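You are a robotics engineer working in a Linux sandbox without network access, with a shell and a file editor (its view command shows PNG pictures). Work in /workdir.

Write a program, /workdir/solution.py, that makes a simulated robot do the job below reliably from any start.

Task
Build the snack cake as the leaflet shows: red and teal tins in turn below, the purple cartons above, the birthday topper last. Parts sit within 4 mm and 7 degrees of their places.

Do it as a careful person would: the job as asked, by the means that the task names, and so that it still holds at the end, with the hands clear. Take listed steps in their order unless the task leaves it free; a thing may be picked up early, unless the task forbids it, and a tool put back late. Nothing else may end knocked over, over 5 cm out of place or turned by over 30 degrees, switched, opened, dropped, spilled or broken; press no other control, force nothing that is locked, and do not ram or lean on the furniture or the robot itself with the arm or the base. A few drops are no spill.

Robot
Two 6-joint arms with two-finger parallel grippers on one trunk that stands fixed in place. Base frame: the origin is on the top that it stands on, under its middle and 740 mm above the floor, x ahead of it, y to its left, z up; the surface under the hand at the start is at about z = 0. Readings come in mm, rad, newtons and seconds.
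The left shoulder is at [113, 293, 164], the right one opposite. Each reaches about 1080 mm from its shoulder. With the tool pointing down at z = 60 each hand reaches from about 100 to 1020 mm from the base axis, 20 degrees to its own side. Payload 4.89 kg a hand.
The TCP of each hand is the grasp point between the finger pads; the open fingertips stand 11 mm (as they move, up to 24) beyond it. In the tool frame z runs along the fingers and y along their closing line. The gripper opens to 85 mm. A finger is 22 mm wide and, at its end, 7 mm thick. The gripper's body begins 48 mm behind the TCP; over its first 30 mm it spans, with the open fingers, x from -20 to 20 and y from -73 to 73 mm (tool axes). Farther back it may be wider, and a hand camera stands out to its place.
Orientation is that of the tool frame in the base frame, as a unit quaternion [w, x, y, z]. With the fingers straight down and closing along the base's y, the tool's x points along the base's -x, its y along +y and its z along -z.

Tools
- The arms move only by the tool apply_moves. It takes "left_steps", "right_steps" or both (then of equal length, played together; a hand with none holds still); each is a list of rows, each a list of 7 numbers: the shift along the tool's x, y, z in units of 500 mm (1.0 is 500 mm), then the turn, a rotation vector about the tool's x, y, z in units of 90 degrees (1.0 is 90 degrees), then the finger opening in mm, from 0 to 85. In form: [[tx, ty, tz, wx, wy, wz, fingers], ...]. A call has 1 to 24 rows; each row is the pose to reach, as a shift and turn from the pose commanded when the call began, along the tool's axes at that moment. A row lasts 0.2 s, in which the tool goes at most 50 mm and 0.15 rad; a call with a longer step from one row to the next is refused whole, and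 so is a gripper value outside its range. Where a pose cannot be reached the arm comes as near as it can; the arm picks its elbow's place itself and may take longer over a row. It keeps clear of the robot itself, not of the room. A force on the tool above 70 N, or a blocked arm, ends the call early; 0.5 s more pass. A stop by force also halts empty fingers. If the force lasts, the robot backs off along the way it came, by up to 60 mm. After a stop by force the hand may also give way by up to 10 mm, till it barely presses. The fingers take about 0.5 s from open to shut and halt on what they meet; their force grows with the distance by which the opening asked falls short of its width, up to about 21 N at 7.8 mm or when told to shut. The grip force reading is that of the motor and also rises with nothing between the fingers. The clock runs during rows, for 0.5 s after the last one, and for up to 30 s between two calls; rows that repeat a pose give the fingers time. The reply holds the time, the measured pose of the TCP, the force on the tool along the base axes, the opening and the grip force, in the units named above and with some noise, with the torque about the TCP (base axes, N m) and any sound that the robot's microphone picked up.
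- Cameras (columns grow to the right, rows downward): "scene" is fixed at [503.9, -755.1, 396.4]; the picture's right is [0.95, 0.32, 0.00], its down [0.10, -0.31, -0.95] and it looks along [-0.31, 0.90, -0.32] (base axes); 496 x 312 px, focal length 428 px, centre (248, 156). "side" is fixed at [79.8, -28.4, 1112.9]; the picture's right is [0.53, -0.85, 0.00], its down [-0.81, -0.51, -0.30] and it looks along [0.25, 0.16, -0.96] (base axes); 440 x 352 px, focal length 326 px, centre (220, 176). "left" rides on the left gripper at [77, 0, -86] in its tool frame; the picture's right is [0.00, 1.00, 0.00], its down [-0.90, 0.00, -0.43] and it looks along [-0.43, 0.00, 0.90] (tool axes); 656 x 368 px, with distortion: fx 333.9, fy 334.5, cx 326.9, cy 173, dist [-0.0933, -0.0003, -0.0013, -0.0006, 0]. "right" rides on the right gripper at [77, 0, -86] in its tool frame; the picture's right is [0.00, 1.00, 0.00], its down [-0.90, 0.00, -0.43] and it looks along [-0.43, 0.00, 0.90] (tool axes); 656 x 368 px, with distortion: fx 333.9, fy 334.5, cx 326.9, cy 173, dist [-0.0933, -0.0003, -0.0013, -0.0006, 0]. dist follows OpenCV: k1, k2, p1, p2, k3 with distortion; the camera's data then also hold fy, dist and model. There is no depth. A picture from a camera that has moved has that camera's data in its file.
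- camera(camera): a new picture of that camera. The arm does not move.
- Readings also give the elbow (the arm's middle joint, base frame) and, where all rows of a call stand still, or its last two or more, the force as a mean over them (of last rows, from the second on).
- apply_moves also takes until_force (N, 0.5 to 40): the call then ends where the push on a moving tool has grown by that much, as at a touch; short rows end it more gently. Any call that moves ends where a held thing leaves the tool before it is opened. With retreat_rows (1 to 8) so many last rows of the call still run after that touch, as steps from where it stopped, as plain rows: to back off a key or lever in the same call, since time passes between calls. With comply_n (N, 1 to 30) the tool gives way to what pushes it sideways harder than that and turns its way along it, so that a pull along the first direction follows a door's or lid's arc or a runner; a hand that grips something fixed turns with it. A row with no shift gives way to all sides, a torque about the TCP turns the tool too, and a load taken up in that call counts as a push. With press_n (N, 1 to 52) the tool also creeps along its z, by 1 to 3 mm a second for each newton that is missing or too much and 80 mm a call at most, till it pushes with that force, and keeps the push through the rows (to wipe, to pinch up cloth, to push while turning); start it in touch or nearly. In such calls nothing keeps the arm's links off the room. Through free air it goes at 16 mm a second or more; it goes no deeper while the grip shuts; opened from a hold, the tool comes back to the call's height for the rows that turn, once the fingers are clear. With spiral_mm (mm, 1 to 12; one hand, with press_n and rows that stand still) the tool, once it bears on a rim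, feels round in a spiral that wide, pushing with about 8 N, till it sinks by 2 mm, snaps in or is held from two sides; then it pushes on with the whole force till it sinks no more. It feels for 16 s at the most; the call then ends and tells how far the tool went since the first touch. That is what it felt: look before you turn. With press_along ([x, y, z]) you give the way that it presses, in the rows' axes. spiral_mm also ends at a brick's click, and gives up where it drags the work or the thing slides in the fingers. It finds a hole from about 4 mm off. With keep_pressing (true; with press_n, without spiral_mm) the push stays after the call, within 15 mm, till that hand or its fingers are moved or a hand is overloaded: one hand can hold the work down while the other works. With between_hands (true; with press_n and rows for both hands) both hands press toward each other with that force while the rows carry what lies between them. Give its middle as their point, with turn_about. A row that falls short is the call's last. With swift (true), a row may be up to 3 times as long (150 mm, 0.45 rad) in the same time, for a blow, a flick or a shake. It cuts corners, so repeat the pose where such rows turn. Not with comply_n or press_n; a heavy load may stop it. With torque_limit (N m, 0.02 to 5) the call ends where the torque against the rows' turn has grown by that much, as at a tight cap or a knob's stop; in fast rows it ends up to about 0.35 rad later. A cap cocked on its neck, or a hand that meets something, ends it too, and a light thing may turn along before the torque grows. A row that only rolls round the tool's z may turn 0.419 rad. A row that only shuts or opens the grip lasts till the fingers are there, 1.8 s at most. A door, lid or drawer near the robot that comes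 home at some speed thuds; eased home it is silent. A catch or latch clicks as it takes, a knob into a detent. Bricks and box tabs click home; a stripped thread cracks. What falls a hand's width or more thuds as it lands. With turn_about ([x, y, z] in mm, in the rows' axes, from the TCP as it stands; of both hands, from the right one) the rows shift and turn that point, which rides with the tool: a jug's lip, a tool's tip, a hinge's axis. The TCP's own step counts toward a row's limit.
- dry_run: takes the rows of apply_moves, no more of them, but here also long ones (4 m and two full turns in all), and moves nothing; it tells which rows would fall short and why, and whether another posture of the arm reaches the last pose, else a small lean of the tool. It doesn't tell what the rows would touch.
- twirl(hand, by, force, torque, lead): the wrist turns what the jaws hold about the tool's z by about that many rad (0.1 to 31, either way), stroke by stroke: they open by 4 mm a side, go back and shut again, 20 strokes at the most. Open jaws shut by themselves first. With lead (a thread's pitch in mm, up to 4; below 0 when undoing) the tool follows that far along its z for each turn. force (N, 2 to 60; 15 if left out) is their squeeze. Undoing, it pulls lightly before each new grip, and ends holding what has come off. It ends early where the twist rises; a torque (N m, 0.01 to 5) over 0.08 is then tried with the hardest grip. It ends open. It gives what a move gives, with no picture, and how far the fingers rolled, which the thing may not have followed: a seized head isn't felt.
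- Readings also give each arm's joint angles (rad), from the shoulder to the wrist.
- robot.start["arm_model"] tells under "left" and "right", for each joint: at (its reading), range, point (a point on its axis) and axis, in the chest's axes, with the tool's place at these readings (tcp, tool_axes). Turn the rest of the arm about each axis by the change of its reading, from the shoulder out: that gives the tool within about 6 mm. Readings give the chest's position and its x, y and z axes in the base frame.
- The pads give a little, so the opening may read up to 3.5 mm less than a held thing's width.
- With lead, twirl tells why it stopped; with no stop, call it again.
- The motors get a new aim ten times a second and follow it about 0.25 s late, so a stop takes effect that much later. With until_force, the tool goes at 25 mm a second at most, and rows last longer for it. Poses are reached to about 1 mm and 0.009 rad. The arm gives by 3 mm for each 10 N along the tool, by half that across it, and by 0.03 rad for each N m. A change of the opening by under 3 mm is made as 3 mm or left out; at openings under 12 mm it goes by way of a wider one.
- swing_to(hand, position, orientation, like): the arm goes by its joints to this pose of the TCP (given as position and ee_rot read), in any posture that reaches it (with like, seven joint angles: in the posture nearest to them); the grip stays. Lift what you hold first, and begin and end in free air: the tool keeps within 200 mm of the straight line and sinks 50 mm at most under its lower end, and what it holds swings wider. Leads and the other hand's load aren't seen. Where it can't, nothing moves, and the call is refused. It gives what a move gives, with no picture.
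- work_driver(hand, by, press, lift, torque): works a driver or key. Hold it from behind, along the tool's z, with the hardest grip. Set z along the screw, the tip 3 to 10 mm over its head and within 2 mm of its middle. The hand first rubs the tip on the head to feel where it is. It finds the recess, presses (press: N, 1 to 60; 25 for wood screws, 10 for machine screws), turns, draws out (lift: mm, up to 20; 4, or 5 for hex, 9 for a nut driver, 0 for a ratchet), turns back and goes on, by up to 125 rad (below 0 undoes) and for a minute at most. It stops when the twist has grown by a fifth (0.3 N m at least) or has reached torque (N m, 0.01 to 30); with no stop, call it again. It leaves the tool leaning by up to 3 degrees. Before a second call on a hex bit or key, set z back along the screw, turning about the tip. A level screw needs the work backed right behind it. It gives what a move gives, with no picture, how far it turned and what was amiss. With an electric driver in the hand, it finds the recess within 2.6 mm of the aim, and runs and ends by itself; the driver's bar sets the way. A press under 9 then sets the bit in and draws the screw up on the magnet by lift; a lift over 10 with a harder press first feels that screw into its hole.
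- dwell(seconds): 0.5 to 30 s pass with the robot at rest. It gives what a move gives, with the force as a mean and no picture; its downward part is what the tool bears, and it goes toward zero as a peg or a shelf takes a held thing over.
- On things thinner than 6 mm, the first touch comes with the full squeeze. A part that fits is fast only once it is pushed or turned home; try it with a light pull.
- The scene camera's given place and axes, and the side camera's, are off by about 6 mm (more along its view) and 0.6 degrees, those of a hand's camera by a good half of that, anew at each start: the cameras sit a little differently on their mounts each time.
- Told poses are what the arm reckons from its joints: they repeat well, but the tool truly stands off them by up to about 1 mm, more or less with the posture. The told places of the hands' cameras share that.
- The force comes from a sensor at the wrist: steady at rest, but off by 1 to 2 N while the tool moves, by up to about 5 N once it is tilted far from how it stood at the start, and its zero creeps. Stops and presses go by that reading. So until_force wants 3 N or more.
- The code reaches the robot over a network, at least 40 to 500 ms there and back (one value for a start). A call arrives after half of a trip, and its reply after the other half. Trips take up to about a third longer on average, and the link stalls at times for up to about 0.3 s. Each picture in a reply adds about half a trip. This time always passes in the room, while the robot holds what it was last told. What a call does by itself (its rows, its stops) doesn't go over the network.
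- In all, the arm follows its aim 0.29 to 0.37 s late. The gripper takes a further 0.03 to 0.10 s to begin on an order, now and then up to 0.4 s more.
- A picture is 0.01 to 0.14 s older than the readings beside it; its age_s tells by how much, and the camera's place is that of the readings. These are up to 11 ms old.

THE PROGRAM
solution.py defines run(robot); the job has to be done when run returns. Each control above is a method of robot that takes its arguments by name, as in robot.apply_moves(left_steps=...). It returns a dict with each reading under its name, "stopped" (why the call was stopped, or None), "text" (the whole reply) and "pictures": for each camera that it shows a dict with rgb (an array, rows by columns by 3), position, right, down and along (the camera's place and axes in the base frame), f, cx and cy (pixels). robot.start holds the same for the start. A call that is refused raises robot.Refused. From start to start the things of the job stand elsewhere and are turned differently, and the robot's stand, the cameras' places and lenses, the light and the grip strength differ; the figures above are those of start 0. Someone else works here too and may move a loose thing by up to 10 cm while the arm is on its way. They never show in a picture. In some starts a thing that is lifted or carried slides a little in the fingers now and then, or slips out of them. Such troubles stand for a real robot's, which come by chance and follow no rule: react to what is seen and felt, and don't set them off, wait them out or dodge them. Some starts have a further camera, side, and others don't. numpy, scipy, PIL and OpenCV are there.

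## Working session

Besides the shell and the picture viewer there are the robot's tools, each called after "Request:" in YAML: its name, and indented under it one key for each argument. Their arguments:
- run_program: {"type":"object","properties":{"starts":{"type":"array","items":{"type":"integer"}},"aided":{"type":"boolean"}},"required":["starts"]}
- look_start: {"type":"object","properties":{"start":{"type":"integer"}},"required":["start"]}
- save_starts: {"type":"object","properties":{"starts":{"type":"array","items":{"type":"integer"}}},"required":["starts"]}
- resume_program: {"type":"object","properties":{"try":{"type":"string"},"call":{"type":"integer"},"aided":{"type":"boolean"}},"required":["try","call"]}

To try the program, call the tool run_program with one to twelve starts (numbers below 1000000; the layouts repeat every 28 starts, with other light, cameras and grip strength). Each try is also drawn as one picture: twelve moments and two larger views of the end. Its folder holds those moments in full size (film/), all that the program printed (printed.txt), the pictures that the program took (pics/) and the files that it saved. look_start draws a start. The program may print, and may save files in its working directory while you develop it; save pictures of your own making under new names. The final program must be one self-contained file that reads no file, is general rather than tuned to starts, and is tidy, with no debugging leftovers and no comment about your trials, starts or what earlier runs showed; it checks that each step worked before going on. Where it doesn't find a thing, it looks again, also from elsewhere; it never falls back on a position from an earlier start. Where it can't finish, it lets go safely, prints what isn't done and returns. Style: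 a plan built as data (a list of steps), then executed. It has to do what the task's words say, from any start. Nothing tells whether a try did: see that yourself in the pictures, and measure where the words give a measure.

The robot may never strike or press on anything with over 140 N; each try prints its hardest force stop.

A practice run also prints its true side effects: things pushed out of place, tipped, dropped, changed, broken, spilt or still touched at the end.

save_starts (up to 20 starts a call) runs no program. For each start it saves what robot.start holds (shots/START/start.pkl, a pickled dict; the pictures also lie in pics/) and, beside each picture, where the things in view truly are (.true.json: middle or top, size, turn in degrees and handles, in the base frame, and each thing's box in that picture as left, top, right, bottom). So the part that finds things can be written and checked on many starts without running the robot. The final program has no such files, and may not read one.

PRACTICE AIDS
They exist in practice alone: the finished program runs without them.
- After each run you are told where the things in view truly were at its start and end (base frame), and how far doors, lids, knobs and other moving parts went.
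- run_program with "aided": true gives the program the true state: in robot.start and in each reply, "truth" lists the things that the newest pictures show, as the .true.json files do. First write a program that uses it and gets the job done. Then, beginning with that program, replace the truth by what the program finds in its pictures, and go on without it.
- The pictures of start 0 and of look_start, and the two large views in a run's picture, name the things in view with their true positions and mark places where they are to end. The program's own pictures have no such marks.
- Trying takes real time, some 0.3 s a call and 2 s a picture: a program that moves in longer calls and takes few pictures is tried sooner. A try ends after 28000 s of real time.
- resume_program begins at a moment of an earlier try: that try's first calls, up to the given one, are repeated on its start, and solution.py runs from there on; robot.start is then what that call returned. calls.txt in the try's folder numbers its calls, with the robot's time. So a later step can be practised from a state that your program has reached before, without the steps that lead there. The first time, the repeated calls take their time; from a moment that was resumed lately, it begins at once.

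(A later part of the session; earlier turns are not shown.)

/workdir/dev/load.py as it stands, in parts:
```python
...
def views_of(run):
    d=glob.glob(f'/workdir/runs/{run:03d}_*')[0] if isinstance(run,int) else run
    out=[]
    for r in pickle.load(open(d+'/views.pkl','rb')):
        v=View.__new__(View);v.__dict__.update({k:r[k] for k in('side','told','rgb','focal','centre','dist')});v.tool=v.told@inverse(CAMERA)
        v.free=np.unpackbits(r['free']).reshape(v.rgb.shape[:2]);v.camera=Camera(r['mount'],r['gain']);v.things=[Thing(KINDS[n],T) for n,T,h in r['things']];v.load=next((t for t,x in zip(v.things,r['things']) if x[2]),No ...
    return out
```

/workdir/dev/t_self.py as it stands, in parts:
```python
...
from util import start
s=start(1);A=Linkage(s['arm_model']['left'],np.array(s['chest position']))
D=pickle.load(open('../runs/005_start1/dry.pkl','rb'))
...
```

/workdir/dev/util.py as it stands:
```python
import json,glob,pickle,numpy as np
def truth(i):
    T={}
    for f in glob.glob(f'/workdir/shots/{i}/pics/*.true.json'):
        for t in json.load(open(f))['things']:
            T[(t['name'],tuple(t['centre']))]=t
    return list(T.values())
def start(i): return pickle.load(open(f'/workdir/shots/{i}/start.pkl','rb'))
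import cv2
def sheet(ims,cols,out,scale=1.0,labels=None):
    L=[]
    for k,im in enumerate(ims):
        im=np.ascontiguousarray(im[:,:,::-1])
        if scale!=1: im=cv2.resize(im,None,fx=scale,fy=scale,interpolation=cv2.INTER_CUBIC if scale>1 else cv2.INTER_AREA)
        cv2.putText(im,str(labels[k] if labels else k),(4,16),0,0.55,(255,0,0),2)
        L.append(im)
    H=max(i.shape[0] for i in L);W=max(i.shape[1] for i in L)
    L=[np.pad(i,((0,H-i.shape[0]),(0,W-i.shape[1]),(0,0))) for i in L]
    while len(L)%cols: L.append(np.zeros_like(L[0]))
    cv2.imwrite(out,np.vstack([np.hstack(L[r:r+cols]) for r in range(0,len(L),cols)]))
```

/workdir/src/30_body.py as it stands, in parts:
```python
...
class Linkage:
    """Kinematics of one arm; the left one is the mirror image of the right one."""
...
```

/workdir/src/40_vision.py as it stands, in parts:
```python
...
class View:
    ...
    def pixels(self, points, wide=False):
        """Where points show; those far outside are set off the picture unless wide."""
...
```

Request:
run_program:
  starts: [69]
  aided: true

```text
start 69: the program ran to its end; ended at 27 s after 9 calls; force stops 0; side effects: none; picture: runs/026_start69/film.png
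truly, at the start (base frame, mm): round cake board middle [335.0, 494.0, 19.0], turned -92.0 degrees; square pillar middle [117.0, 713.0, 52.0], turned -154.0 degrees; red wafer roll tin middle [390.0, 678.0, 45.0], turned 57.0 degrees; teal wafer roll tin middle [479.0, 485.0, 45.0], turned 177.0 degrees; red wafer roll tin middle [456.0, 944.0, 45.0], turned 101.0 degrees; teal wafer roll tin middle [106.0, 635.0, 45.0], turned 86.0 degrees; red wafer roll tin middle [295.0, 777.0, 45.0], turned -160.0 degrees; teal wafer roll tin middle [415.0, 869.0, 45.0], turned -86.0 degrees; middle tier middle [312.0, 243.0, 42.0], turned -10.0 degrees; plum drop carton middle [180.0, 121.0, 31.0], turned 4.0 degrees; plum drop carton middle [300.0, 76.0, 31.0], turned 133.0 degrees; plum drop carton middle [149.0, 538.0, 31.0], turned 30.0 degrees; plum drop carton middle [183.0, 372.0, 31.0], turned 104.0 degrees; top tier middle [523.0, 200.0, 22.0], turned -144.0 degrees; birthday topper middle [375.0, 778.0, 57.0], turned -111.0 degrees; topper holder middle [375.0, 778.0, 15.0], turned 69.0 degrees
truly, at the end (base frame, mm): round cake board middle [335.0, 494.0, 19.0], turned -92.0 degrees; square pillar middle [117.0, 713.0, 52.0], turned -154.0 degrees; red wafer roll tin middle [390.0, 678.0, 45.0], turned 57.0 degrees; teal wafer roll tin middle [479.0, 485.0, 45.0], turned 177.0 degrees; red wafer roll tin middle [456.0, 944.0, 45.0], turned 101.0 degrees; teal wafer roll tin middle [106.0, 635.0, 45.0], turned 86.0 degrees; red wafer roll tin middle [295.0, 777.0, 45.0], turned -160.0 degrees; teal wafer roll tin middle [415.0, 869.0, 45.0], turned -86.0 degrees; middle tier middle [312.0, 243.0, 42.0], turned -10.0 degrees; plum drop carton middle [180.0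, 121.0, 31.0], turned 4.0 degrees; plum drop carton middle [300.0, 76.0, 31.0], turned 133.0 degrees; plum drop carton middle [149.0, 538.0, 31.0], turned 30.0 degrees; plum drop carton middle [183.0, 372.0, 31.0], turned 104.0 degrees; top tier middle [523.0, 200.0, 22.0], turned -144.0 degrees; birthday topper middle [375.0, 778.0, 57.0], turned -111.0 degrees; yellow t-shirt middle [307.0, -319.0, 32.0], its own corners (two of the hem, then the upper outer ends) [[386.0, -315.0, 1.0], [314.0, -323.0, 1.0], [258.0, -221.0, 1.0], [362.0, -396.0, 1.0]], the middle of its top edge [223.0, -297.0, 5.0], 20% lying open
se Trouble(f"the {self.side} arm was stopped: {stopped}")
<run_path>.Trouble: the right arm was stopped: stopped in row 4 (right hand): the arm was blocked; the commanded pose is now the measured one
```

```bash
cd /workdir && cat runs/026_start69/log.txt | head -30
```

```text
survey 16 0.00
[[   0.11    0.95   -0.31  174.76]
 [   0.32   -0.33   -0.89 -212.21]
 [  -0.94    0.     -0.34  192.38]
 [   0.      0.      0.      1.  ]] [[   0.95    0.03   -0.32  210.  ]
 [  -0.33    0.09   -0.94 -110.  ]
 [  -0.      1.      0.1   150.  ]
 [   0.      0.      0.      1.  ]] [[ 0.85  0.48  2.18  3.59  0.61 -0.54]] #0
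Traceback (most recent call last):
  File "solution.py", line 1226, in run
    try: _run(Spy(robot))
         ~~~~^^^^^^^^^^^^
  File "solution.py", line 1243, in _run
    toq(R,[pan,lift,1.3,1.3+lift,1.57,0]);v=L.look();v.q=R.joints;Q.append(R.joints)
    ~~~^^^^^^^^^^^^^^^^^^^^^^^^^^^^^^^^^^
  File "solution.py", line 1235, in toq
    arm.follow([list(arm.linkage.layout(stretch(arm.joints,np.array(q)))[0])])
    ~~~~~~~~~~^^^^^^^^^^^^^^^^^^^^^^^^^^^^^^^^^^^^^^^^^^^^^^^^^^^^^^^^^^^^^^^^
  File "solution.py", line 781, in follow
    raise Trouble(f"the {self.side} arm was stopped: {stopped}")
<run_path>.Trouble: the right arm was stopped: stopped in row 4 (right hand): the arm was blocked; the commanded pose is now the measured one
```

```bash
cd /workdir/dev && cat > a.py <<'E'
from load import *
import pickle
V=views_of(26);v=V[0]
im=cv2.resize(v.rgb,None,fx=2,fy=2,interpolation=cv2.INTER_CUBIC);im=(255*(im/255)**0.6).astype(np.uint8)
s=start(1);A=Linkage(s['arm_model']['right'],np.array(s['chest position']))
pan=-0.6;side=np.array([-math.sin(pan),math.cos(pan),0]);out=np.array([math.cos(pan),math.sin(pan),0])
for sd in (78,138,198):
  for z in (0,40,60,80,100,120,164):
    p=A.shoulder+sd*side;p[2]=z;q=((v.pixels(p[None])[0]+.5)*2).astype(int);cv2.circle(im,q,2,(255,0,0),-1);cv2.putText(im,str(z),q+(4,3),0,0.35,(255,0,0),1)
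f=cv2.imread('../runs/026_start69/film/'+sorted(os.listdir('../runs/026_start69/film'))[-1])[:,:,::-1]
sheet([im[100:620,300:1100],f],2,'a.png')
E
python a.py
```

```text
(no output)
```

View /workdir/dev/a.png

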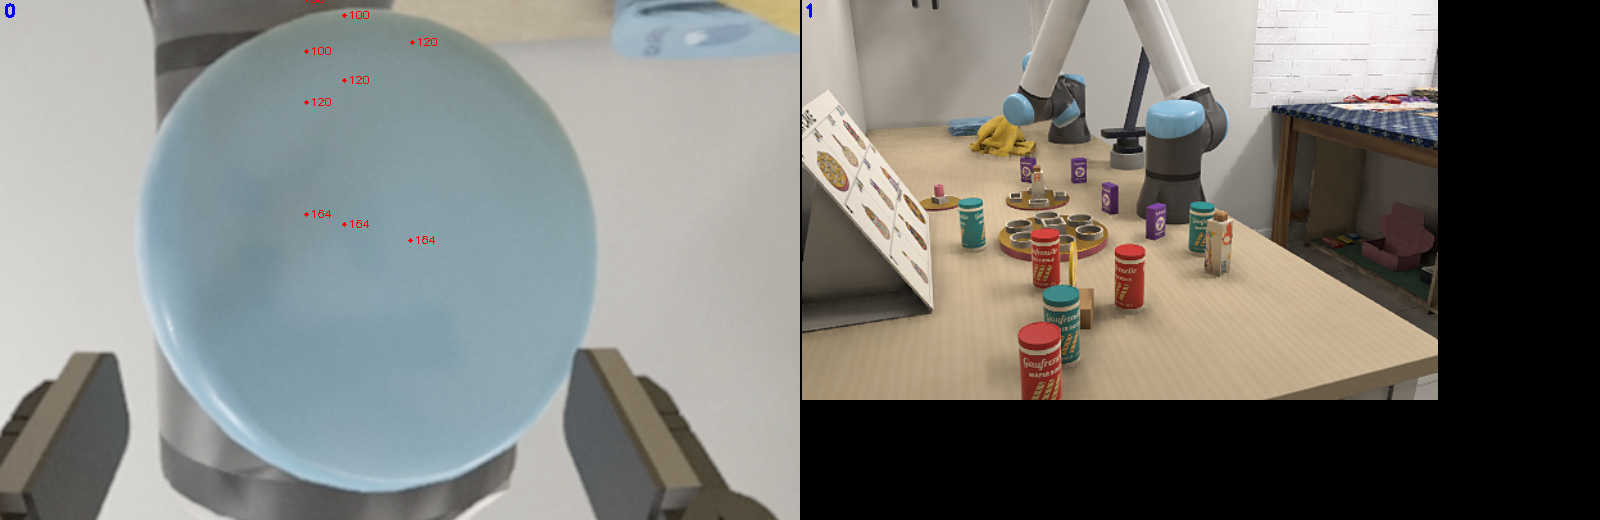

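```bash
cd /workdir; ls; wc -l src/*.py dev/*.py; cat src/00_head.py src/10_maths.py src/20_parts.py
```

```text
__pycache__
build.sh
dev
pics
runs
shots
solution.py
src
start0
   12 src/00_head.py
   57 src/10_maths.py
  132 src/20_parts.py
  112 src/30_body.py
  248 src/40_vision.py
  286 src/50_arm.py
   65 src/60_grips.py
   93 src/70_cell.py
   27 src/80_plan.py
  139 src/90_build.py
   11 dev/a.py
   33 dev/explib.py
  118 dev/geo0.py
   25 dev/kin0.py
   21 dev/lay.py
   33 dev/load.py
   28 dev/ortho.py
    7 dev/r_head.py
   17 dev/t2.py
   11 dev/t_cam.py
   19 dev/t_fit.py
   66 dev/t_plan.py
   22 dev/t_self.py
   20 dev/util.py
   12 dev/why.py
   38 dev/x_aid.py
   13 dev/x_house.py
   22 dev/x_mast.py
   23 dev/x_sq.py
   14 dev/x_sq2.py
    3 dev/x_survey.py
 1727 total
"""Builds the snack cake that the leaflet shows."""
import copy
import heapq
import itertools
import math
from dataclasses import dataclass, field

import cv2
import numpy as np
from numpy.linalg import norm
from scipy import ndimage
from scipy.spatial.transform import Rotation
# ---------------------------------------------------------------- poses

UP = np.array([0.0, 0.0, 1.0])


def spin(axis, degrees):
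    return Rotation.from_euler(axis, degrees, degrees=True).as_matrix()


def pose(at=(0, 0, 0), turn=None):
    """A 4 x 4 pose from a place (mm) and a rotation matrix."""
    T = np.eye(4)
    T[:3, 3] = at
    if turn is not None:
        T[:3, :3] = turn
    return T


def inverse(T):
    return pose(-T[:3, :3].T @ T[:3, 3], T[:3, :3].T)


def carried(T, points):
    return points @ T[:3, :3].T + T[:3, 3]


def shifted(T, by):
    return pose(T[:3, 3] + by, T[:3, :3])


def nudged(T, delta):
    """T shifted by delta[:3] and turned about its own origin by delta[3:]."""
    return pose(T[:3, 3] + delta[:3], Rotation.from_rotvec(delta[3:]).as_matrix() @ T[:3, :3])


def change(A, B):
    """The nudge that takes pose A to pose B."""
    return np.r_[B[:3, 3] - A[:3, 3], Rotation.from_matrix(B[:3, :3] @ A[:3, :3].T).as_rotvec()]


def between(A, B, step=8.0):
    """Poses along the straight way from A to B, both included."""
    delta = change(A, B)
    count = int(max(norm(delta[:3]), 150 * norm(delta[3:])) / step) + 1
    return [nudged(A, delta * k / count) for k in range(count + 1)]


def heading(T):
    return math.degrees(math.atan2(T[1, 0], T[0, 0]))


def lean(T):
    return math.degrees(math.acos(np.clip(T[2, 2], -1, 1)))


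def wrapped(angle, period=360.0):
    return (angle + period / 2) % period - period / 2
# ---------------------------------------------------------------- shapes of the things

@dataclass
class Solid:
    """A box, or a cylinder along its own z; with a bore it is an open socket."""
    round: bool
    half: np.ndarray
    frame: np.ndarray
    paint: tuple = ("dark", "dark")
    bore: np.ndarray = None

    def moved(self, T):
        return Solid(self.round, self.half, T @ self.frame, self.paint, self.bore)

    def distance(self, points):
        """Signed distance of points from the filled solid."""
        p = np.abs((points - self.frame[:3, 3]) @ self.frame[:3, :3])
        if self.round:
            d = np.stack([np.hypot(p[:, 0], p[:, 1]) - self.half[0], p[:, 2] - self.half[2]], 1)
        else:
            d = p - self.half
        return norm(np.maximum(d, 0), axis=1) + np.minimum(d.max(1), 0)

    def skin(self, step=12.0):
        """Points on the outline of the solid."""
        x, y, z = (np.linspace(-h, h, int(2 * h / step) + 2) for h in self.half)
        if self.round:
            angles = np.linspace(0, 2 * np.pi, int(6.3 * self.half[0] / step) + 4, endpoint=False)
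            ring = self.half[0] * np.c_[np.cos(angles), np.sin(angles)]
        else:
            ring = [(a, b) for a in x for b in y if abs(a) == x[-1] or abs(b) == y[-1]]
        return carried(self.frame, np.array([(a, b, c) for a, b in ring for c in z]))


def box(width, depth, z0, z1, paint="dark", at=None, bore=None, is_round=False):
    frame = (pose() if at is None else at) @ pose((0, 0, (z0 + z1) / 2))
    paint = (paint, paint) if isinstance(paint, str) else paint
    bore = None if bore is None else np.array([*bore, z1 - z0]) / 2
    return Solid(is_round, np.array([width, depth, z1 - z0]) / 2, frame, paint, bore)


def drum(diameter, z0, z1, paint="dark", at=None, bore=None):
    return box(diameter, diameter, z0, z1, paint, at, bore and (bore, bore), True)


def around(radius, angle, z=0.0):
    return pose(turn=spin("z", angle)) @ pose((radius, 0, z))


@dataclass(eq=False)
class Kind:
    """A sort of thing. Its frame lies in the middle of its foot, z up.

    looks: its coloured solids; hull: the solids that hands keep clear of;
    period: the turn about z after which it looks the same (0: any);
    holds: (turn of the closing line from y, width, height of the pads' middle);
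    rests: the poses, besides upright, in which it can lie on the table;
    tilt: the hand's lean about its closing line that shows the held thing best;
    faced: it has a front that should keep facing the same way;
    soft: a hard grip would dent it.
    """
    name: str
    looks: list
    hull: list
    period: float
    holds: tuple = ()
    rests: tuple = ()
    tilt: float = 0.0
    faced: bool = False
    soft: bool = False

    @property
    def height(self):
        return max(s.skin()[:, 2].max() for s in self.hull)


def on_side(axis, degrees, half_width, half_length):
    return pose((0, 0, half_width), spin(axis, degrees)) @ pose((0, 0, -half_length))


def tin(colour):
    looks = [drum(41.4, 0, 10, "white"), drum(41.4, 10, 76.5, colour),
             drum(41.4, 76.5, 82.7, "white"), drum(41.7, 82.7, 89, colour)]
    return Kind(colour + " tin", looks, [drum(42, 0, 89)], 0, ((0, 42, 75),),
                (on_side("y", 90, 21, 44.5),), soft=True)


DISC = ("gold", "pink")
TIN_ANGLES, CARTON_ANGLES = range(0, 360, 60), range(0, 360, 90)
TOPPER_DISC = pose((0, 0, 72), spin("x", 90))
SHEET = pose(turn=spin("y", 27)) @ pose((2, 0, 0))

BOARD = Kind(
    "board",
    [drum(199.6, 0, 16, DISC), box(39, 39, 16, 38.3, "white", bore=(31.4, 31.4))]
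    + [drum(49.4, 16, 28.3, "white", around(68, a), 43.3) for a in TIN_ANGLES],
    [drum(200, 0, 16), drum(186, 16, 28), box(39, 39, 16, 38)], 180)
PILLAR = Kind(
    "pillar", [box(30, 30, 0, 91, "white"), box(15.8, 15.8, 91, 101, "wood")],
    [box(30, 30, 0, 91), box(16, 16, 91, 104)], 90, ((0, 30, 76),),
    (on_side("y", 90, 15, 52),))
RED_TIN, TEAL_TIN = tin("red"), tin("teal")
MIDDLE_TIER = Kind(
    "middle tier",
    [drum(144, 0, 6, DISC), box(26, 26, 6, 70, "white"), box(15.8, 15.8, 70, 80, "wood")]
    + [box(27.1, 43.3, 6, 16.1, "white", around(50, a), (21.3, 37.1)) for a in CARTON_ANGLES],
    [drum(144, 0, 6), box(26, 26, 6, 70), box(16, 16, 70, 83)]
    + [box(27, 43, 6, 16, at=around(50, a)) for a in CARTON_ANGLES], 90, ((0, 26, 52),))
CARTON = Kind(
    "carton", [box(35.7, 19.6, 0, 62, "purple")], [box(36, 20, 0, 62)], 180,
    ((0, 20, 48), (90, 36, 48)), (on_side("y", 90, 18, 31), on_side("x", 90, 10, 31)),
    soft=True)
TOP_TIER = Kind(
    "top tier", [drum(92, 0, 6, DISC), box(26, 26, 6, 21, "white"), drum(19.8, 21, 44.3, "pink")],
    [drum(92, 0, 6), box(26, 26, 6, 21), drum(20, 21, 44)], 90, ((0, 26, 27),))
TOPPER = Kind(
    "topper", [drum(63.8, -2.3, 2.3, "yellow", TOPPER_DISC), drum(5, 0, 41, "wood")],
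    [drum(64, -2.5, 2.5, at=TOPPER_DISC), drum(5, 0, 41)], 180, ((0, 5, 84),),
    tilt=-30, faced=True)
HOLDER = Kind("holder", [box(60, 50, 0, 30, "wood")], [box(60, 50, 0, 30)], 180)
LEAFLET = Kind(
    "leaflet", [box(2, 420, 0, 297, "white", SHEET)],
    [box(6, 424, 0, 299, at=SHEET), box(120, 424, 0, 140, at=pose((135, 0, 0)))], 360)


@dataclass(eq=False)
class Thing:
    kind: Kind
    pose: np.ndarray

    def solids(self, which):
        return [s.moved(self.pose) for s in getattr(self.kind, which)]
```

```bash
cd /workdir; cat src/30_body.py src/40_vision.py
```

```text
# ---------------------------------------------------------------- the robot's body

UPPER_ARM, FOREARM, WRIST_OFFSET, WRIST_LINK, HAND_LENGTH = 425.0, 392.0, 134.0, 100.0, 242.0
TOOL_DOWN = np.diag([-1.0, 1.0, -1.0])
CAMERA = pose((76.8, 0, -87.1), spin("y", -25.486) @ spin("z", 90))
WIDE_OPEN, PAD_LENGTH = 85.0, 37.5
LINK_RADII = np.array([60, 52, 57, 42, 42, 42, 42])
LINK_BEADS = (7, 12, 4, 14, 5, 5, 6)
MAST = drum(46, 40, 700, at=pose((0, 0, 90), spin("y", -15)))
MAST_FOOT = [drum(100, 0, 47), drum(84, 47, 80), box(182, 52, 78, 100, at=pose((-26, 0, 0))),
             drum(46, 0, 40, at=pose((0, 0, 90), spin("y", -15)))]


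def fingertip(gap):
    """How far the fingertips stand beyond the TCP at this opening."""
    return min(24.0, math.sqrt(57.15 ** 2 - (gap / 2 - 4.9) ** 2) - 32.0)


def hand_beads(gap):
    """Spheres (x, y, z, radius; tool frame) that cover the hand."""
    tip, inner = fingertip(gap), gap / 2
    knuckle, elbow = np.array([inner + 26, tip - 47]), np.array([57 + gap / 10, -62 - gap / 3.5])
    finger = [(x, inner + y, tip - z, 0) for x in (-11, -4, 4, 11)
              for y, z in ((0, 0), (7, 0), (13, 7), (0, 12), (13, 20), (0, 25), (14, 33))]
    for x in (-7, 7):
        finger += [(x, inner + 8, tip - 43, 7), (x, inner + 17, tip - 45, 7)]
        finger += [(x, *(knuckle + (elbow - knuckle) * k / 4), 8) for k in range(5)]
        finger += [(1.7 * x, (inner + 21) / 2, (tip - 125) / 2, 8)]
    body = [(0, y, z, 21) for y in (-22, 0, 22) for z in (-68, -88)]
    body += [(0, 0, -122, 42), (80, 0, -98, 22), (55, 0, -112, 12), (-43, 0, -94, 18),
             (-43, 0, -110, 18)]
    return np.array(finger + [(x, -y, z, r) for x, y, z, r in finger] + body, float)


def finger_solids(gap):
    """The fingers as they stand in the hand camera's way (tool frame)."""
    tip, solids = fingertip(gap), []
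    for side in (-1, 1):
        solids += [box(24, 14, tip - 40, tip + 1, at=pose((0, side * (gap / 2 + 6.5), 0))),
                   box(40, 44, tip - 80, tip - 37, at=pose((0, side * (gap / 2 + 15), 0)))]
    return solids


def rod_distance(points, a, b):
    """Distance of points (n, m, 3) from the segments a-b (n, 3)."""
    p, d = points - a[:, None], (b - a)[:, None]
    t = np.clip((p * d).sum(2) / (d * d).sum(2), 0, 1)
    return norm(p - t[..., None] * d, axis=2)


class Linkage:
    """Kinematics of one arm; the left one is the mirror image of the right one."""

    def __init__(self, model, chest):
        self.shoulder = np.array(model["point"][0]) + chest
        self.mirror = np.array([1.0, model["axis"][0][2], 1.0])
        self.limits = np.delete(np.array(model["range"]), 2, 0) + (0.04, -0.04)
        at = pose((*self.shoulder[:2], 0))
        self.foot = [drum(152, 0, 30, at=at), drum(132, 0, 235, at=at)]
        self.berth = drum(440, 100, 700, at=at)

    def joints(self, poses):
        """Joint angles (n, 6) for tool poses; rows of nan where there are none."""
        T = np.asarray(poses).reshape(-1, 4, 4)
        R = T[:, :3, :3] * self.mirror * self.mirror[:, None]
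        wrist = (T[:, :3, 3] - self.shoulder) * self.mirror - HAND_LENGTH * R[:, :, 2]
        with np.errstate(invalid="ignore"):
            radial = np.sqrt(wrist[:, 0] ** 2 + wrist[:, 1] ** 2 - WRIST_OFFSET ** 2)
            pan = np.arctan2(wrist[:, 1], wrist[:, 0]) - np.arctan2(WRIST_OFFSET, radial)
            c, s, R = np.cos(pan)[:, None], np.sin(pan)[:, None], R @ TOOL_DOWN
            x, y, z = c * R[:, 0] + s * R[:, 1], c * R[:, 1] - s * R[:, 0], R[:, 2]
            pitch, roll = np.arctan2(x[:, 2], z[:, 2]), np.arcsin(-y[:, 2])
            out = radial - WRIST_LINK * np.cos(pitch)
            up = wrist[:, 2] + WRIST_LINK * np.sin(pitch)
            bend = np.arccos((out ** 2 + up ** 2 - UPPER_ARM ** 2 - FOREARM ** 2)
                             / (2 * UPPER_ARM * FOREARM))
            lift = np.arctan2(out, up) - np.arctan2(FOREARM * np.sin(bend),
                                                    UPPER_ARM + FOREARM * np.cos(bend))
        q = np.c_[pan, lift, bend, lift + bend - pitch, np.pi / 2 - roll,
                  -np.arctan2(y[:, 0], y[:, 1])]
        fine = ((q > self.limits[:, 0]) & (q < self.limits[:, 1])).all(1)
        q[~(fine & (bend > 0.3) & (abs(roll) < 1.15) & (radial > 50))] = np.nan
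        return q

    def layout(self, q):
        """Tool poses (n, 4, 4) and the ends of the links (n, 7, 2, 3) for joint angles."""
        pan, lift, bend, wrist1, wrist2, wrist3 = np.atleast_2d(q).T[:, :, None]
        pitch = lift + bend - wrist1
        out = np.c_[np.cos(pan), np.sin(pan), 0 * pan]
        side = np.cross(UP, out)
        R = Rotation.from_euler("z", pan) * Rotation.from_euler(
            "YXZ", np.c_[pitch, np.pi / 2 - wrist2, -wrist3])
        R = R.as_matrix() @ TOOL_DOWN
        elbow = UPPER_ARM * (np.sin(lift) * out + np.cos(lift) * UP)
        wrist = elbow + FOREARM * (np.sin(lift + bend) * out + np.cos(lift + bend) * UP)
        ahead, knee = np.cos(pitch) * out - np.sin(pitch) * UP, wrist + WRIST_OFFSET * side
        hub, along = knee + WRIST_LINK * ahead, R[:, :, 2]
        links = [(38 * side, 158 * side), (138 * side, elbow + 138 * side),
                 (elbow + 27 * side, elbow + 147 * side), (elbow + 7 * side, wrist + 7 * side),
                 (wrist - 13 * side, wrist + 127 * side), (knee - 10 * ahead, knee + 110 * ahead),
                 (hub - 30 * along, hub + 100 * along)]
        T = np.tile(np.eye(4), (len(R), 1, 1))
        T[:, :3, :3] = R * self.mirror * self.mirror[:, None]
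        T[:, :3, 3] = (hub + HAND_LENGTH * along) * self.mirror + self.shoulder
        return T, np.array(links).transpose(2, 0, 1, 3) * self.mirror + self.shoulder


def link_beads(links):
    """Centres (n, m, 3), radii and link numbers of spheres that cover the links."""
    link = np.repeat(np.arange(len(LINK_BEADS)), LINK_BEADS)
    t = np.concatenate([np.linspace(0, 1, n) for n in LINK_BEADS])[:, None]
    return links[:, link, 0] * (1 - t) + links[:, link, 1] * t, LINK_RADII[link], link
# ---------------------------------------------------------------- pictures

PAINTS = {"table": (1.04, 1, 0.9), "dark": (1, 1, 1), "white": (1, 1, 1), "gold": (1.25, 1, 0.45),
          "pink": (1.5, 1, 1.15), "red": (1.9, 0.5, 0.5), "teal": (0.4, 1.1, 1.15),
          "purple": (1.1, 0.7, 1.7), "wood": (1.2, 1, 0.78), "yellow": (1.25, 1, 0.2)}
PAINT_NAMES = list(PAINTS)
CHANNELS = np.array([[1, -1, 0], [0.5, 0.5, -1], [0.3, 0.4, 0.3]], np.float32)
CHROMA = np.array(list(PAINTS.values())) @ CHANNELS[:2].T


def span(start, rays, is_round, half):
    """Where rays enter and leave the endless prism of a solid's cross-section."""
    if is_round:
        a, b = (rays[:, :2] ** 2).sum(1), rays[:, :2] @ start[:2]
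        root = np.sqrt(b * b - a * (start[:2] @ start[:2] - half[0] ** 2))
        return (-b - root) / a, (root - b) / a
    near, far = (-half[:2] - start[:2]) / rays[:, :2], (half[:2] - start[:2]) / rays[:, :2]
    return np.minimum(near, far).max(1), np.maximum(near, far).min(1)


def cast(eye, rays, solids):
    """For each unit ray: the distance to what it meets, its paint and whether that is a top."""
    depth = np.full(len(rays), np.inf)
    paint, top = np.zeros(len(rays), int), np.zeros(len(rays), bool)
    for solid in solids:
        to, size = solid.frame[:3, 3] - eye, norm(solid.half)
        near = np.flatnonzero(rays @ to > math.sqrt(max(to @ to - size ** 2, 0)) - 1e-6)
        if not len(near):
            continue
        start, d = -to @ solid.frame[:3, :3], rays[near] @ solid.frame[:3, :3]
        with np.errstate(all="ignore"):
            enter, leave = span(start, d, solid.round, solid.half)
            ends = (solid.half[2] * np.array([[-1], [1]]) - start[2]) / d[:, 2]
            on_end, hit = ends.min(0) > enter, np.maximum(enter, ends.min(0))
            if solid.bore is not None:
                a, b = span(start, d, solid.round, solid.bore)
                hollow = (hit > a) & (hit < b)
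                hit, on_end = np.where(hollow, b, hit), on_end & ~hollow
            met = (hit < np.minimum(leave, ends.max(0))) & (hit < depth[near]) & (hit > 0)
        near, on_end = near[met], on_end[met]
        depth[near], top[near] = hit[met], on_end & (solid.frame[2, 2] > 0.9)
        paint[near] = np.where(on_end, *(PAINT_NAMES.index(p) for p in solid.paint))
    return depth, paint, top


def edge_points(solid, eye, step):
    """Points on a solid's edges and outline as seen from eye, and the edges' directions."""
    def spread(half):
        count = int(2 * half / step) + 1
        return (np.arange(count) + 0.5) / count * 2 - 1

    rows = []
    for half in (solid.half, solid.bore)[:1 if solid.bore is None else 2]:
        if solid.round:
            angle = np.pi * spread(np.pi * half[0])
            c, s, o = np.cos(angle), np.sin(angle), 0 * angle
            rows += [np.c_[c * half[0], s * half[0], o + z, -s, c, o] for z in (-half[2], half[2])]
            continue
        for axis, u, v in itertools.product(range(3), (-1, 1), (-1, 1)):
            w = spread(half[axis] - 0.5)[:, None] * (1 - 0.5 / half[axis])
            along = np.eye(3)[axis]
            rows.append(np.c_[(w * along + np.roll((0, u, v), axis)) * half, along + 0 * w])
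    x, y, _ = carried(inverse(solid.frame), eye)
    radius, off_axis = solid.half[0], math.hypot(x, y)
    for side in (-1, 1) if solid.round and off_axis > 1.05 * radius else ():
        angle = math.atan2(y, x) + side * math.acos(radius / off_axis)
        rows.append([(radius * math.cos(angle), radius * math.sin(angle), z, 0, 0, 1)
                     for z in spread(solid.half[2]) * solid.half[2]])
    rows = np.vstack(rows)
    return carried(solid.frame, rows[:, :3]), rows[:, 3:] @ solid.frame[:3, :3].T


@dataclass(eq=False)
class Camera:
    """What is learnt about a hand camera: how it sits on its mount and its colour cast."""
    mount: np.ndarray = field(default_factory=pose)
    gain: np.ndarray = field(default_factory=lambda: np.ones(3))

    def balance(self, views):
        """Sets the gain by the table, which fills most of the pictures."""
        rgb = np.vstack([v.rgb[::4, ::4][v.free[::4, ::4] > 0] for v in views]) + 1.0
        table = np.median(rgb / rgb[:, 1:2], 0)
        self.gain = np.array(PAINTS["table"]) / table


class View:
    """A hand camera's picture; free marks where the robot does not stand in the way."""

    def __init__(self, picture, camera, gap, beads):
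        axes = np.array([picture["right"], picture["down"], picture["along"]]).T
        self.told = pose(picture["position"], Rotation.from_matrix(axes).as_matrix())
        self.tool = self.told @ inverse(CAMERA)
        self.camera, self.rgb, self.dist = camera, picture["rgb"], picture["dist"]
        self.focal = np.array([picture["f"], picture["fy"]])
        self.centre = np.array([picture["cx"], picture["cy"]]) - 0.5
        self.free = np.zeros(self.rgb.shape[:2], np.uint8)
        self.free[3:-3, 3:-3] = 1
        for solid in finger_solids(gap):
            corners = self.pixels(solid.moved(self.tool).skin(), wide=True)
            cv2.fillConvexPoly(self.free, cv2.convexHull(corners.astype(np.int32)), 0)
        for middle, bead in zip(self.pixels(beads[:, :3], wide=True), beads):
            depth = (bead[:3] - self.eye) @ self.pose[:3, 2]
            if depth > bead[3] and abs(middle).max() < 900:
                cv2.circle(self.free, middle.astype(int), int(self.focal[0] * bead[3] / depth), 0, -1)

    @property
    def pose(self):
        return self.told @ self.camera.mount

    @property
    def eye(self):
        return self.pose[:3, 3]

    def imagined(self, tool):
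        """The view that the same camera would have from another tool pose."""
        view = copy.copy(self)
        view.told = tool @ CAMERA
        return view

    def channels(self):
        """Two colour differences and the brightness of each pixel."""
        return cv2.transform(self.rgb.astype(np.float32), CHANNELS * self.camera.gain)

    def pixels(self, points, wide=False):
        """Where points show; those far outside are set off the picture unless wide."""
        p = carried(inverse(self.pose), points)
        x, y = (p[..., :2] / np.maximum(p[..., 2:], 1)).T
        k1, k2, p1, p2, _ = self.dist
        r = np.minimum(x * x + y * y, 2.5)
        grow = 1 + k1 * r + k2 * r * r
        flat = np.stack([x * grow + 2 * p1 * x * y + p2 * (r + 2 * x * x),
                         y * grow + 2 * p2 * x * y + p1 * (r + 2 * y * y)]).T
        if not wide:
            flat[(r.T >= 2.5) | (p[..., 2] < 20)] = -9
        return np.clip(flat, -9, 9) * self.focal + self.centre

    def lookup(self, image, pixels):
        """Values of an image at the nearest pixels; outside, those of its border."""
        column = np.clip(pixels[..., 0] + 0.5, 0, image.shape[1] - 1).astype(int)
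        return image[np.clip(pixels[..., 1] + 0.5, 0, image.shape[0] - 1).astype(int), column]

    def edges(self, thing, scene):
        """A thing's visible edges: points, shifts across them of a pixel, colour steps there."""
        eye, own = self.eye, thing.solids("looks")
        step = 4 * norm(own[-1].frame[:3, 3] - eye) / self.focal[0]
        points, along = map(np.vstack, zip(*(edge_points(s, eye, step) for s in own)))
        rays = points - eye
        far = norm(rays, axis=1, keepdims=True)
        across = np.cross(rays / far, along)
        keep = (self.lookup(self.free, self.pixels(points)) > 0) & (norm(across, axis=1) > 0.2)
        points, rays, far, across = points[keep], rays[keep], far[keep], across[keep]
        across *= far / self.focal[0] / norm(across, axis=1, keepdims=True)
        fan = (rays + across * np.array([0, -2.5, -0.7, 0.7, 2.5])[:, None, None]) / far
        solids = own + [s for other in scene if other is not thing for s in other.solids("looks")]
        depth, paint, top = (a.reshape(5, -1) for a in cast(eye, fan.reshape(-1, 3), solids))
        chroma = CHROMA[paint]
        tint = np.c_[chroma[3] - chroma[2], 0 * far]
        faint = norm(tint, axis=1) < 0.2
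        tint[faint] = np.outer(top[3] * 0.5 - top[2] * 0.5, (0, 0, 1))[faint]
        plain = (norm(chroma[[1, 4]] - chroma[[2, 3]], axis=2) < 0.15).all(0)
        keep = (depth[0] > far[:, 0] - 1) & plain & tint.any(1)
        return points[keep], across[keep], tint[keep]

    def profiles(self, points, across, tint, reach):
        """How strongly the picture shows each edge at half-pixel offsets within reach."""
        offsets = np.arange(-reach - 3, reach + 3.1, 0.5)
        at = self.pixels(points)
        normal = self.pixels(points + across) - at
        along = normal[:, ::-1] * (-1, 1)
        spots = (at[:, None] + normal[:, None] * offsets[:, None]).astype(np.float32)
        image = self.channels()
        values = sum(cv2.remap(image, spots + (k * along[:, None]).astype(np.float32), None,
                               cv2.INTER_LINEAR, borderMode=cv2.BORDER_REPLICATE) for k in (-1, 0, 1))
        colour = np.einsum("nkc,nc->nk", values, tint / (tint ** 2).sum(1, keepdims=True))
        slope = ndimage.gaussian_filter1d(colour, 1.6, axis=1, order=1)
        return (8 * slope / (values[..., 2].mean(1, keepdims=True) + 15))[:, 6:-6]


# ---------------------------------------------------------------- fitting shapes to pictures

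ON_TABLE = np.array([6, 6, 0.4, 0, 0, 0.2])
MOUNT_SLACK = np.array([3, 3, 3, 0.006, 0.006, 0.006])


def leverage(points, across, frame):
    """Pixels that edges move across themselves for a shift and turn along a frame's axes."""
    push = across / (across ** 2).sum(1, keepdims=True)
    return np.c_[push @ frame[:3, :3], np.cross(points - frame[:3, 3], push) @ frame[:3, :3]]


def peaks(profiles, reach):
    """Offset of the best edge in each profile, and whether there is a clear one."""
    offsets = np.linspace(-reach, reach, profiles.shape[1])[1:-1]
    a, b, c = profiles[:, :-2], profiles[:, 1:-1], profiles[:, 2:]
    merit = ((b >= a) & (b >= c) & (b > 0.2)) * b * np.exp(-0.5 * (offsets / reach) ** 2)
    best = np.arange(len(merit)), merit.argmax(1)
    fine = 0.25 * (a - c)[best] / np.minimum((a - 2 * b + c)[best], -1e-6)
    return offsets[best[1]] + np.clip(fine, -0.5, 0.5), merit[best] > 0


def voted(profiles, rows, reach):
    """Among many trial moves, the one that lays the most edges on edges of the picture."""
    trials = np.random.default_rng(0).normal(size=(3000, rows.shape[1]))
    trials *= np.linspace(0, 1.3, len(trials))[:, None]
    few = slice(None, None, len(rows) // 400 + 1)
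    merit = np.pad(ndimage.gaussian_filter1d(np.clip(profiles[few], 0, 0.6), 2.5), ((0, 0), (1, 1)))
    column = np.clip(2 * (trials @ rows[few].T + reach) + 1.5, 0, merit.shape[1] - 1).astype(int)
    return trials[merit[np.arange(len(merit)), column].mean(1).argmax()]


def fit(things, views, scene, slack=ON_TABLE, frame=None, reach=10, mount_slack=np.zeros(6)):
    """Moves each thing till its edges lie on those in the pictures.

    slack: how far it may be off along and about the axes of frame (default: upright, at the
    thing). With mount_slack, the camera is set right too. Returns the share of the edge points
    that were found in place, and their number.
    """
    frames = [pose(t.pose[:3, 3]) if frame is None else frame for t in things]
    first, mount = [t.pose for t in things], views[0].camera.mount
    scale = np.r_[np.tile(slack, len(things)), mount_slack]
    move = np.zeros(len(scale))
    for search in (reach, 5, 3, 2):
        rows, profiles = [], []
        for (k, thing), view in itertools.product(enumerate(things), views):
            points, across, tint = view.edges(thing, scene)
            if len(points):
                block = np.zeros((len(points), len(scale)))
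                block[:, 6 * k:6 * k + 6] = leverage(points, across, frames[k])
                block[:, -6:] = -leverage(points, across, view.pose)
                rows.append(block * scale)
                profiles.append(view.profiles(points, across, tint, search))
        if not rows:
            return 0.0, 0
        rows, profiles = np.vstack(rows), np.vstack(profiles)
        offsets, found = peaks(profiles, search)
        step = 0 * move
        if search > 5:
            step = voted(profiles, rows, search)
        for _ in range(0 if search > 5 else 6):
            weight = found / (1 + ((offsets - rows @ step) / (0.25 * search)) ** 2)
            step = np.linalg.solve(rows.T * weight @ rows + np.eye(len(move)),
                                   rows.T @ (weight * offsets) - move)
        move += step
        moves = [nudged(pose(), delta) for delta in (move * scale).reshape(-1, 6)]
        for thing, start, at, by in zip(things, first, frames, moves):
            thing.pose = at @ by @ inverse(at) @ start
        views[0].camera.mount = mount @ moves[-1]
    return float(np.mean(found & (abs(offsets - rows @ step) < 1))), len(rows)
```

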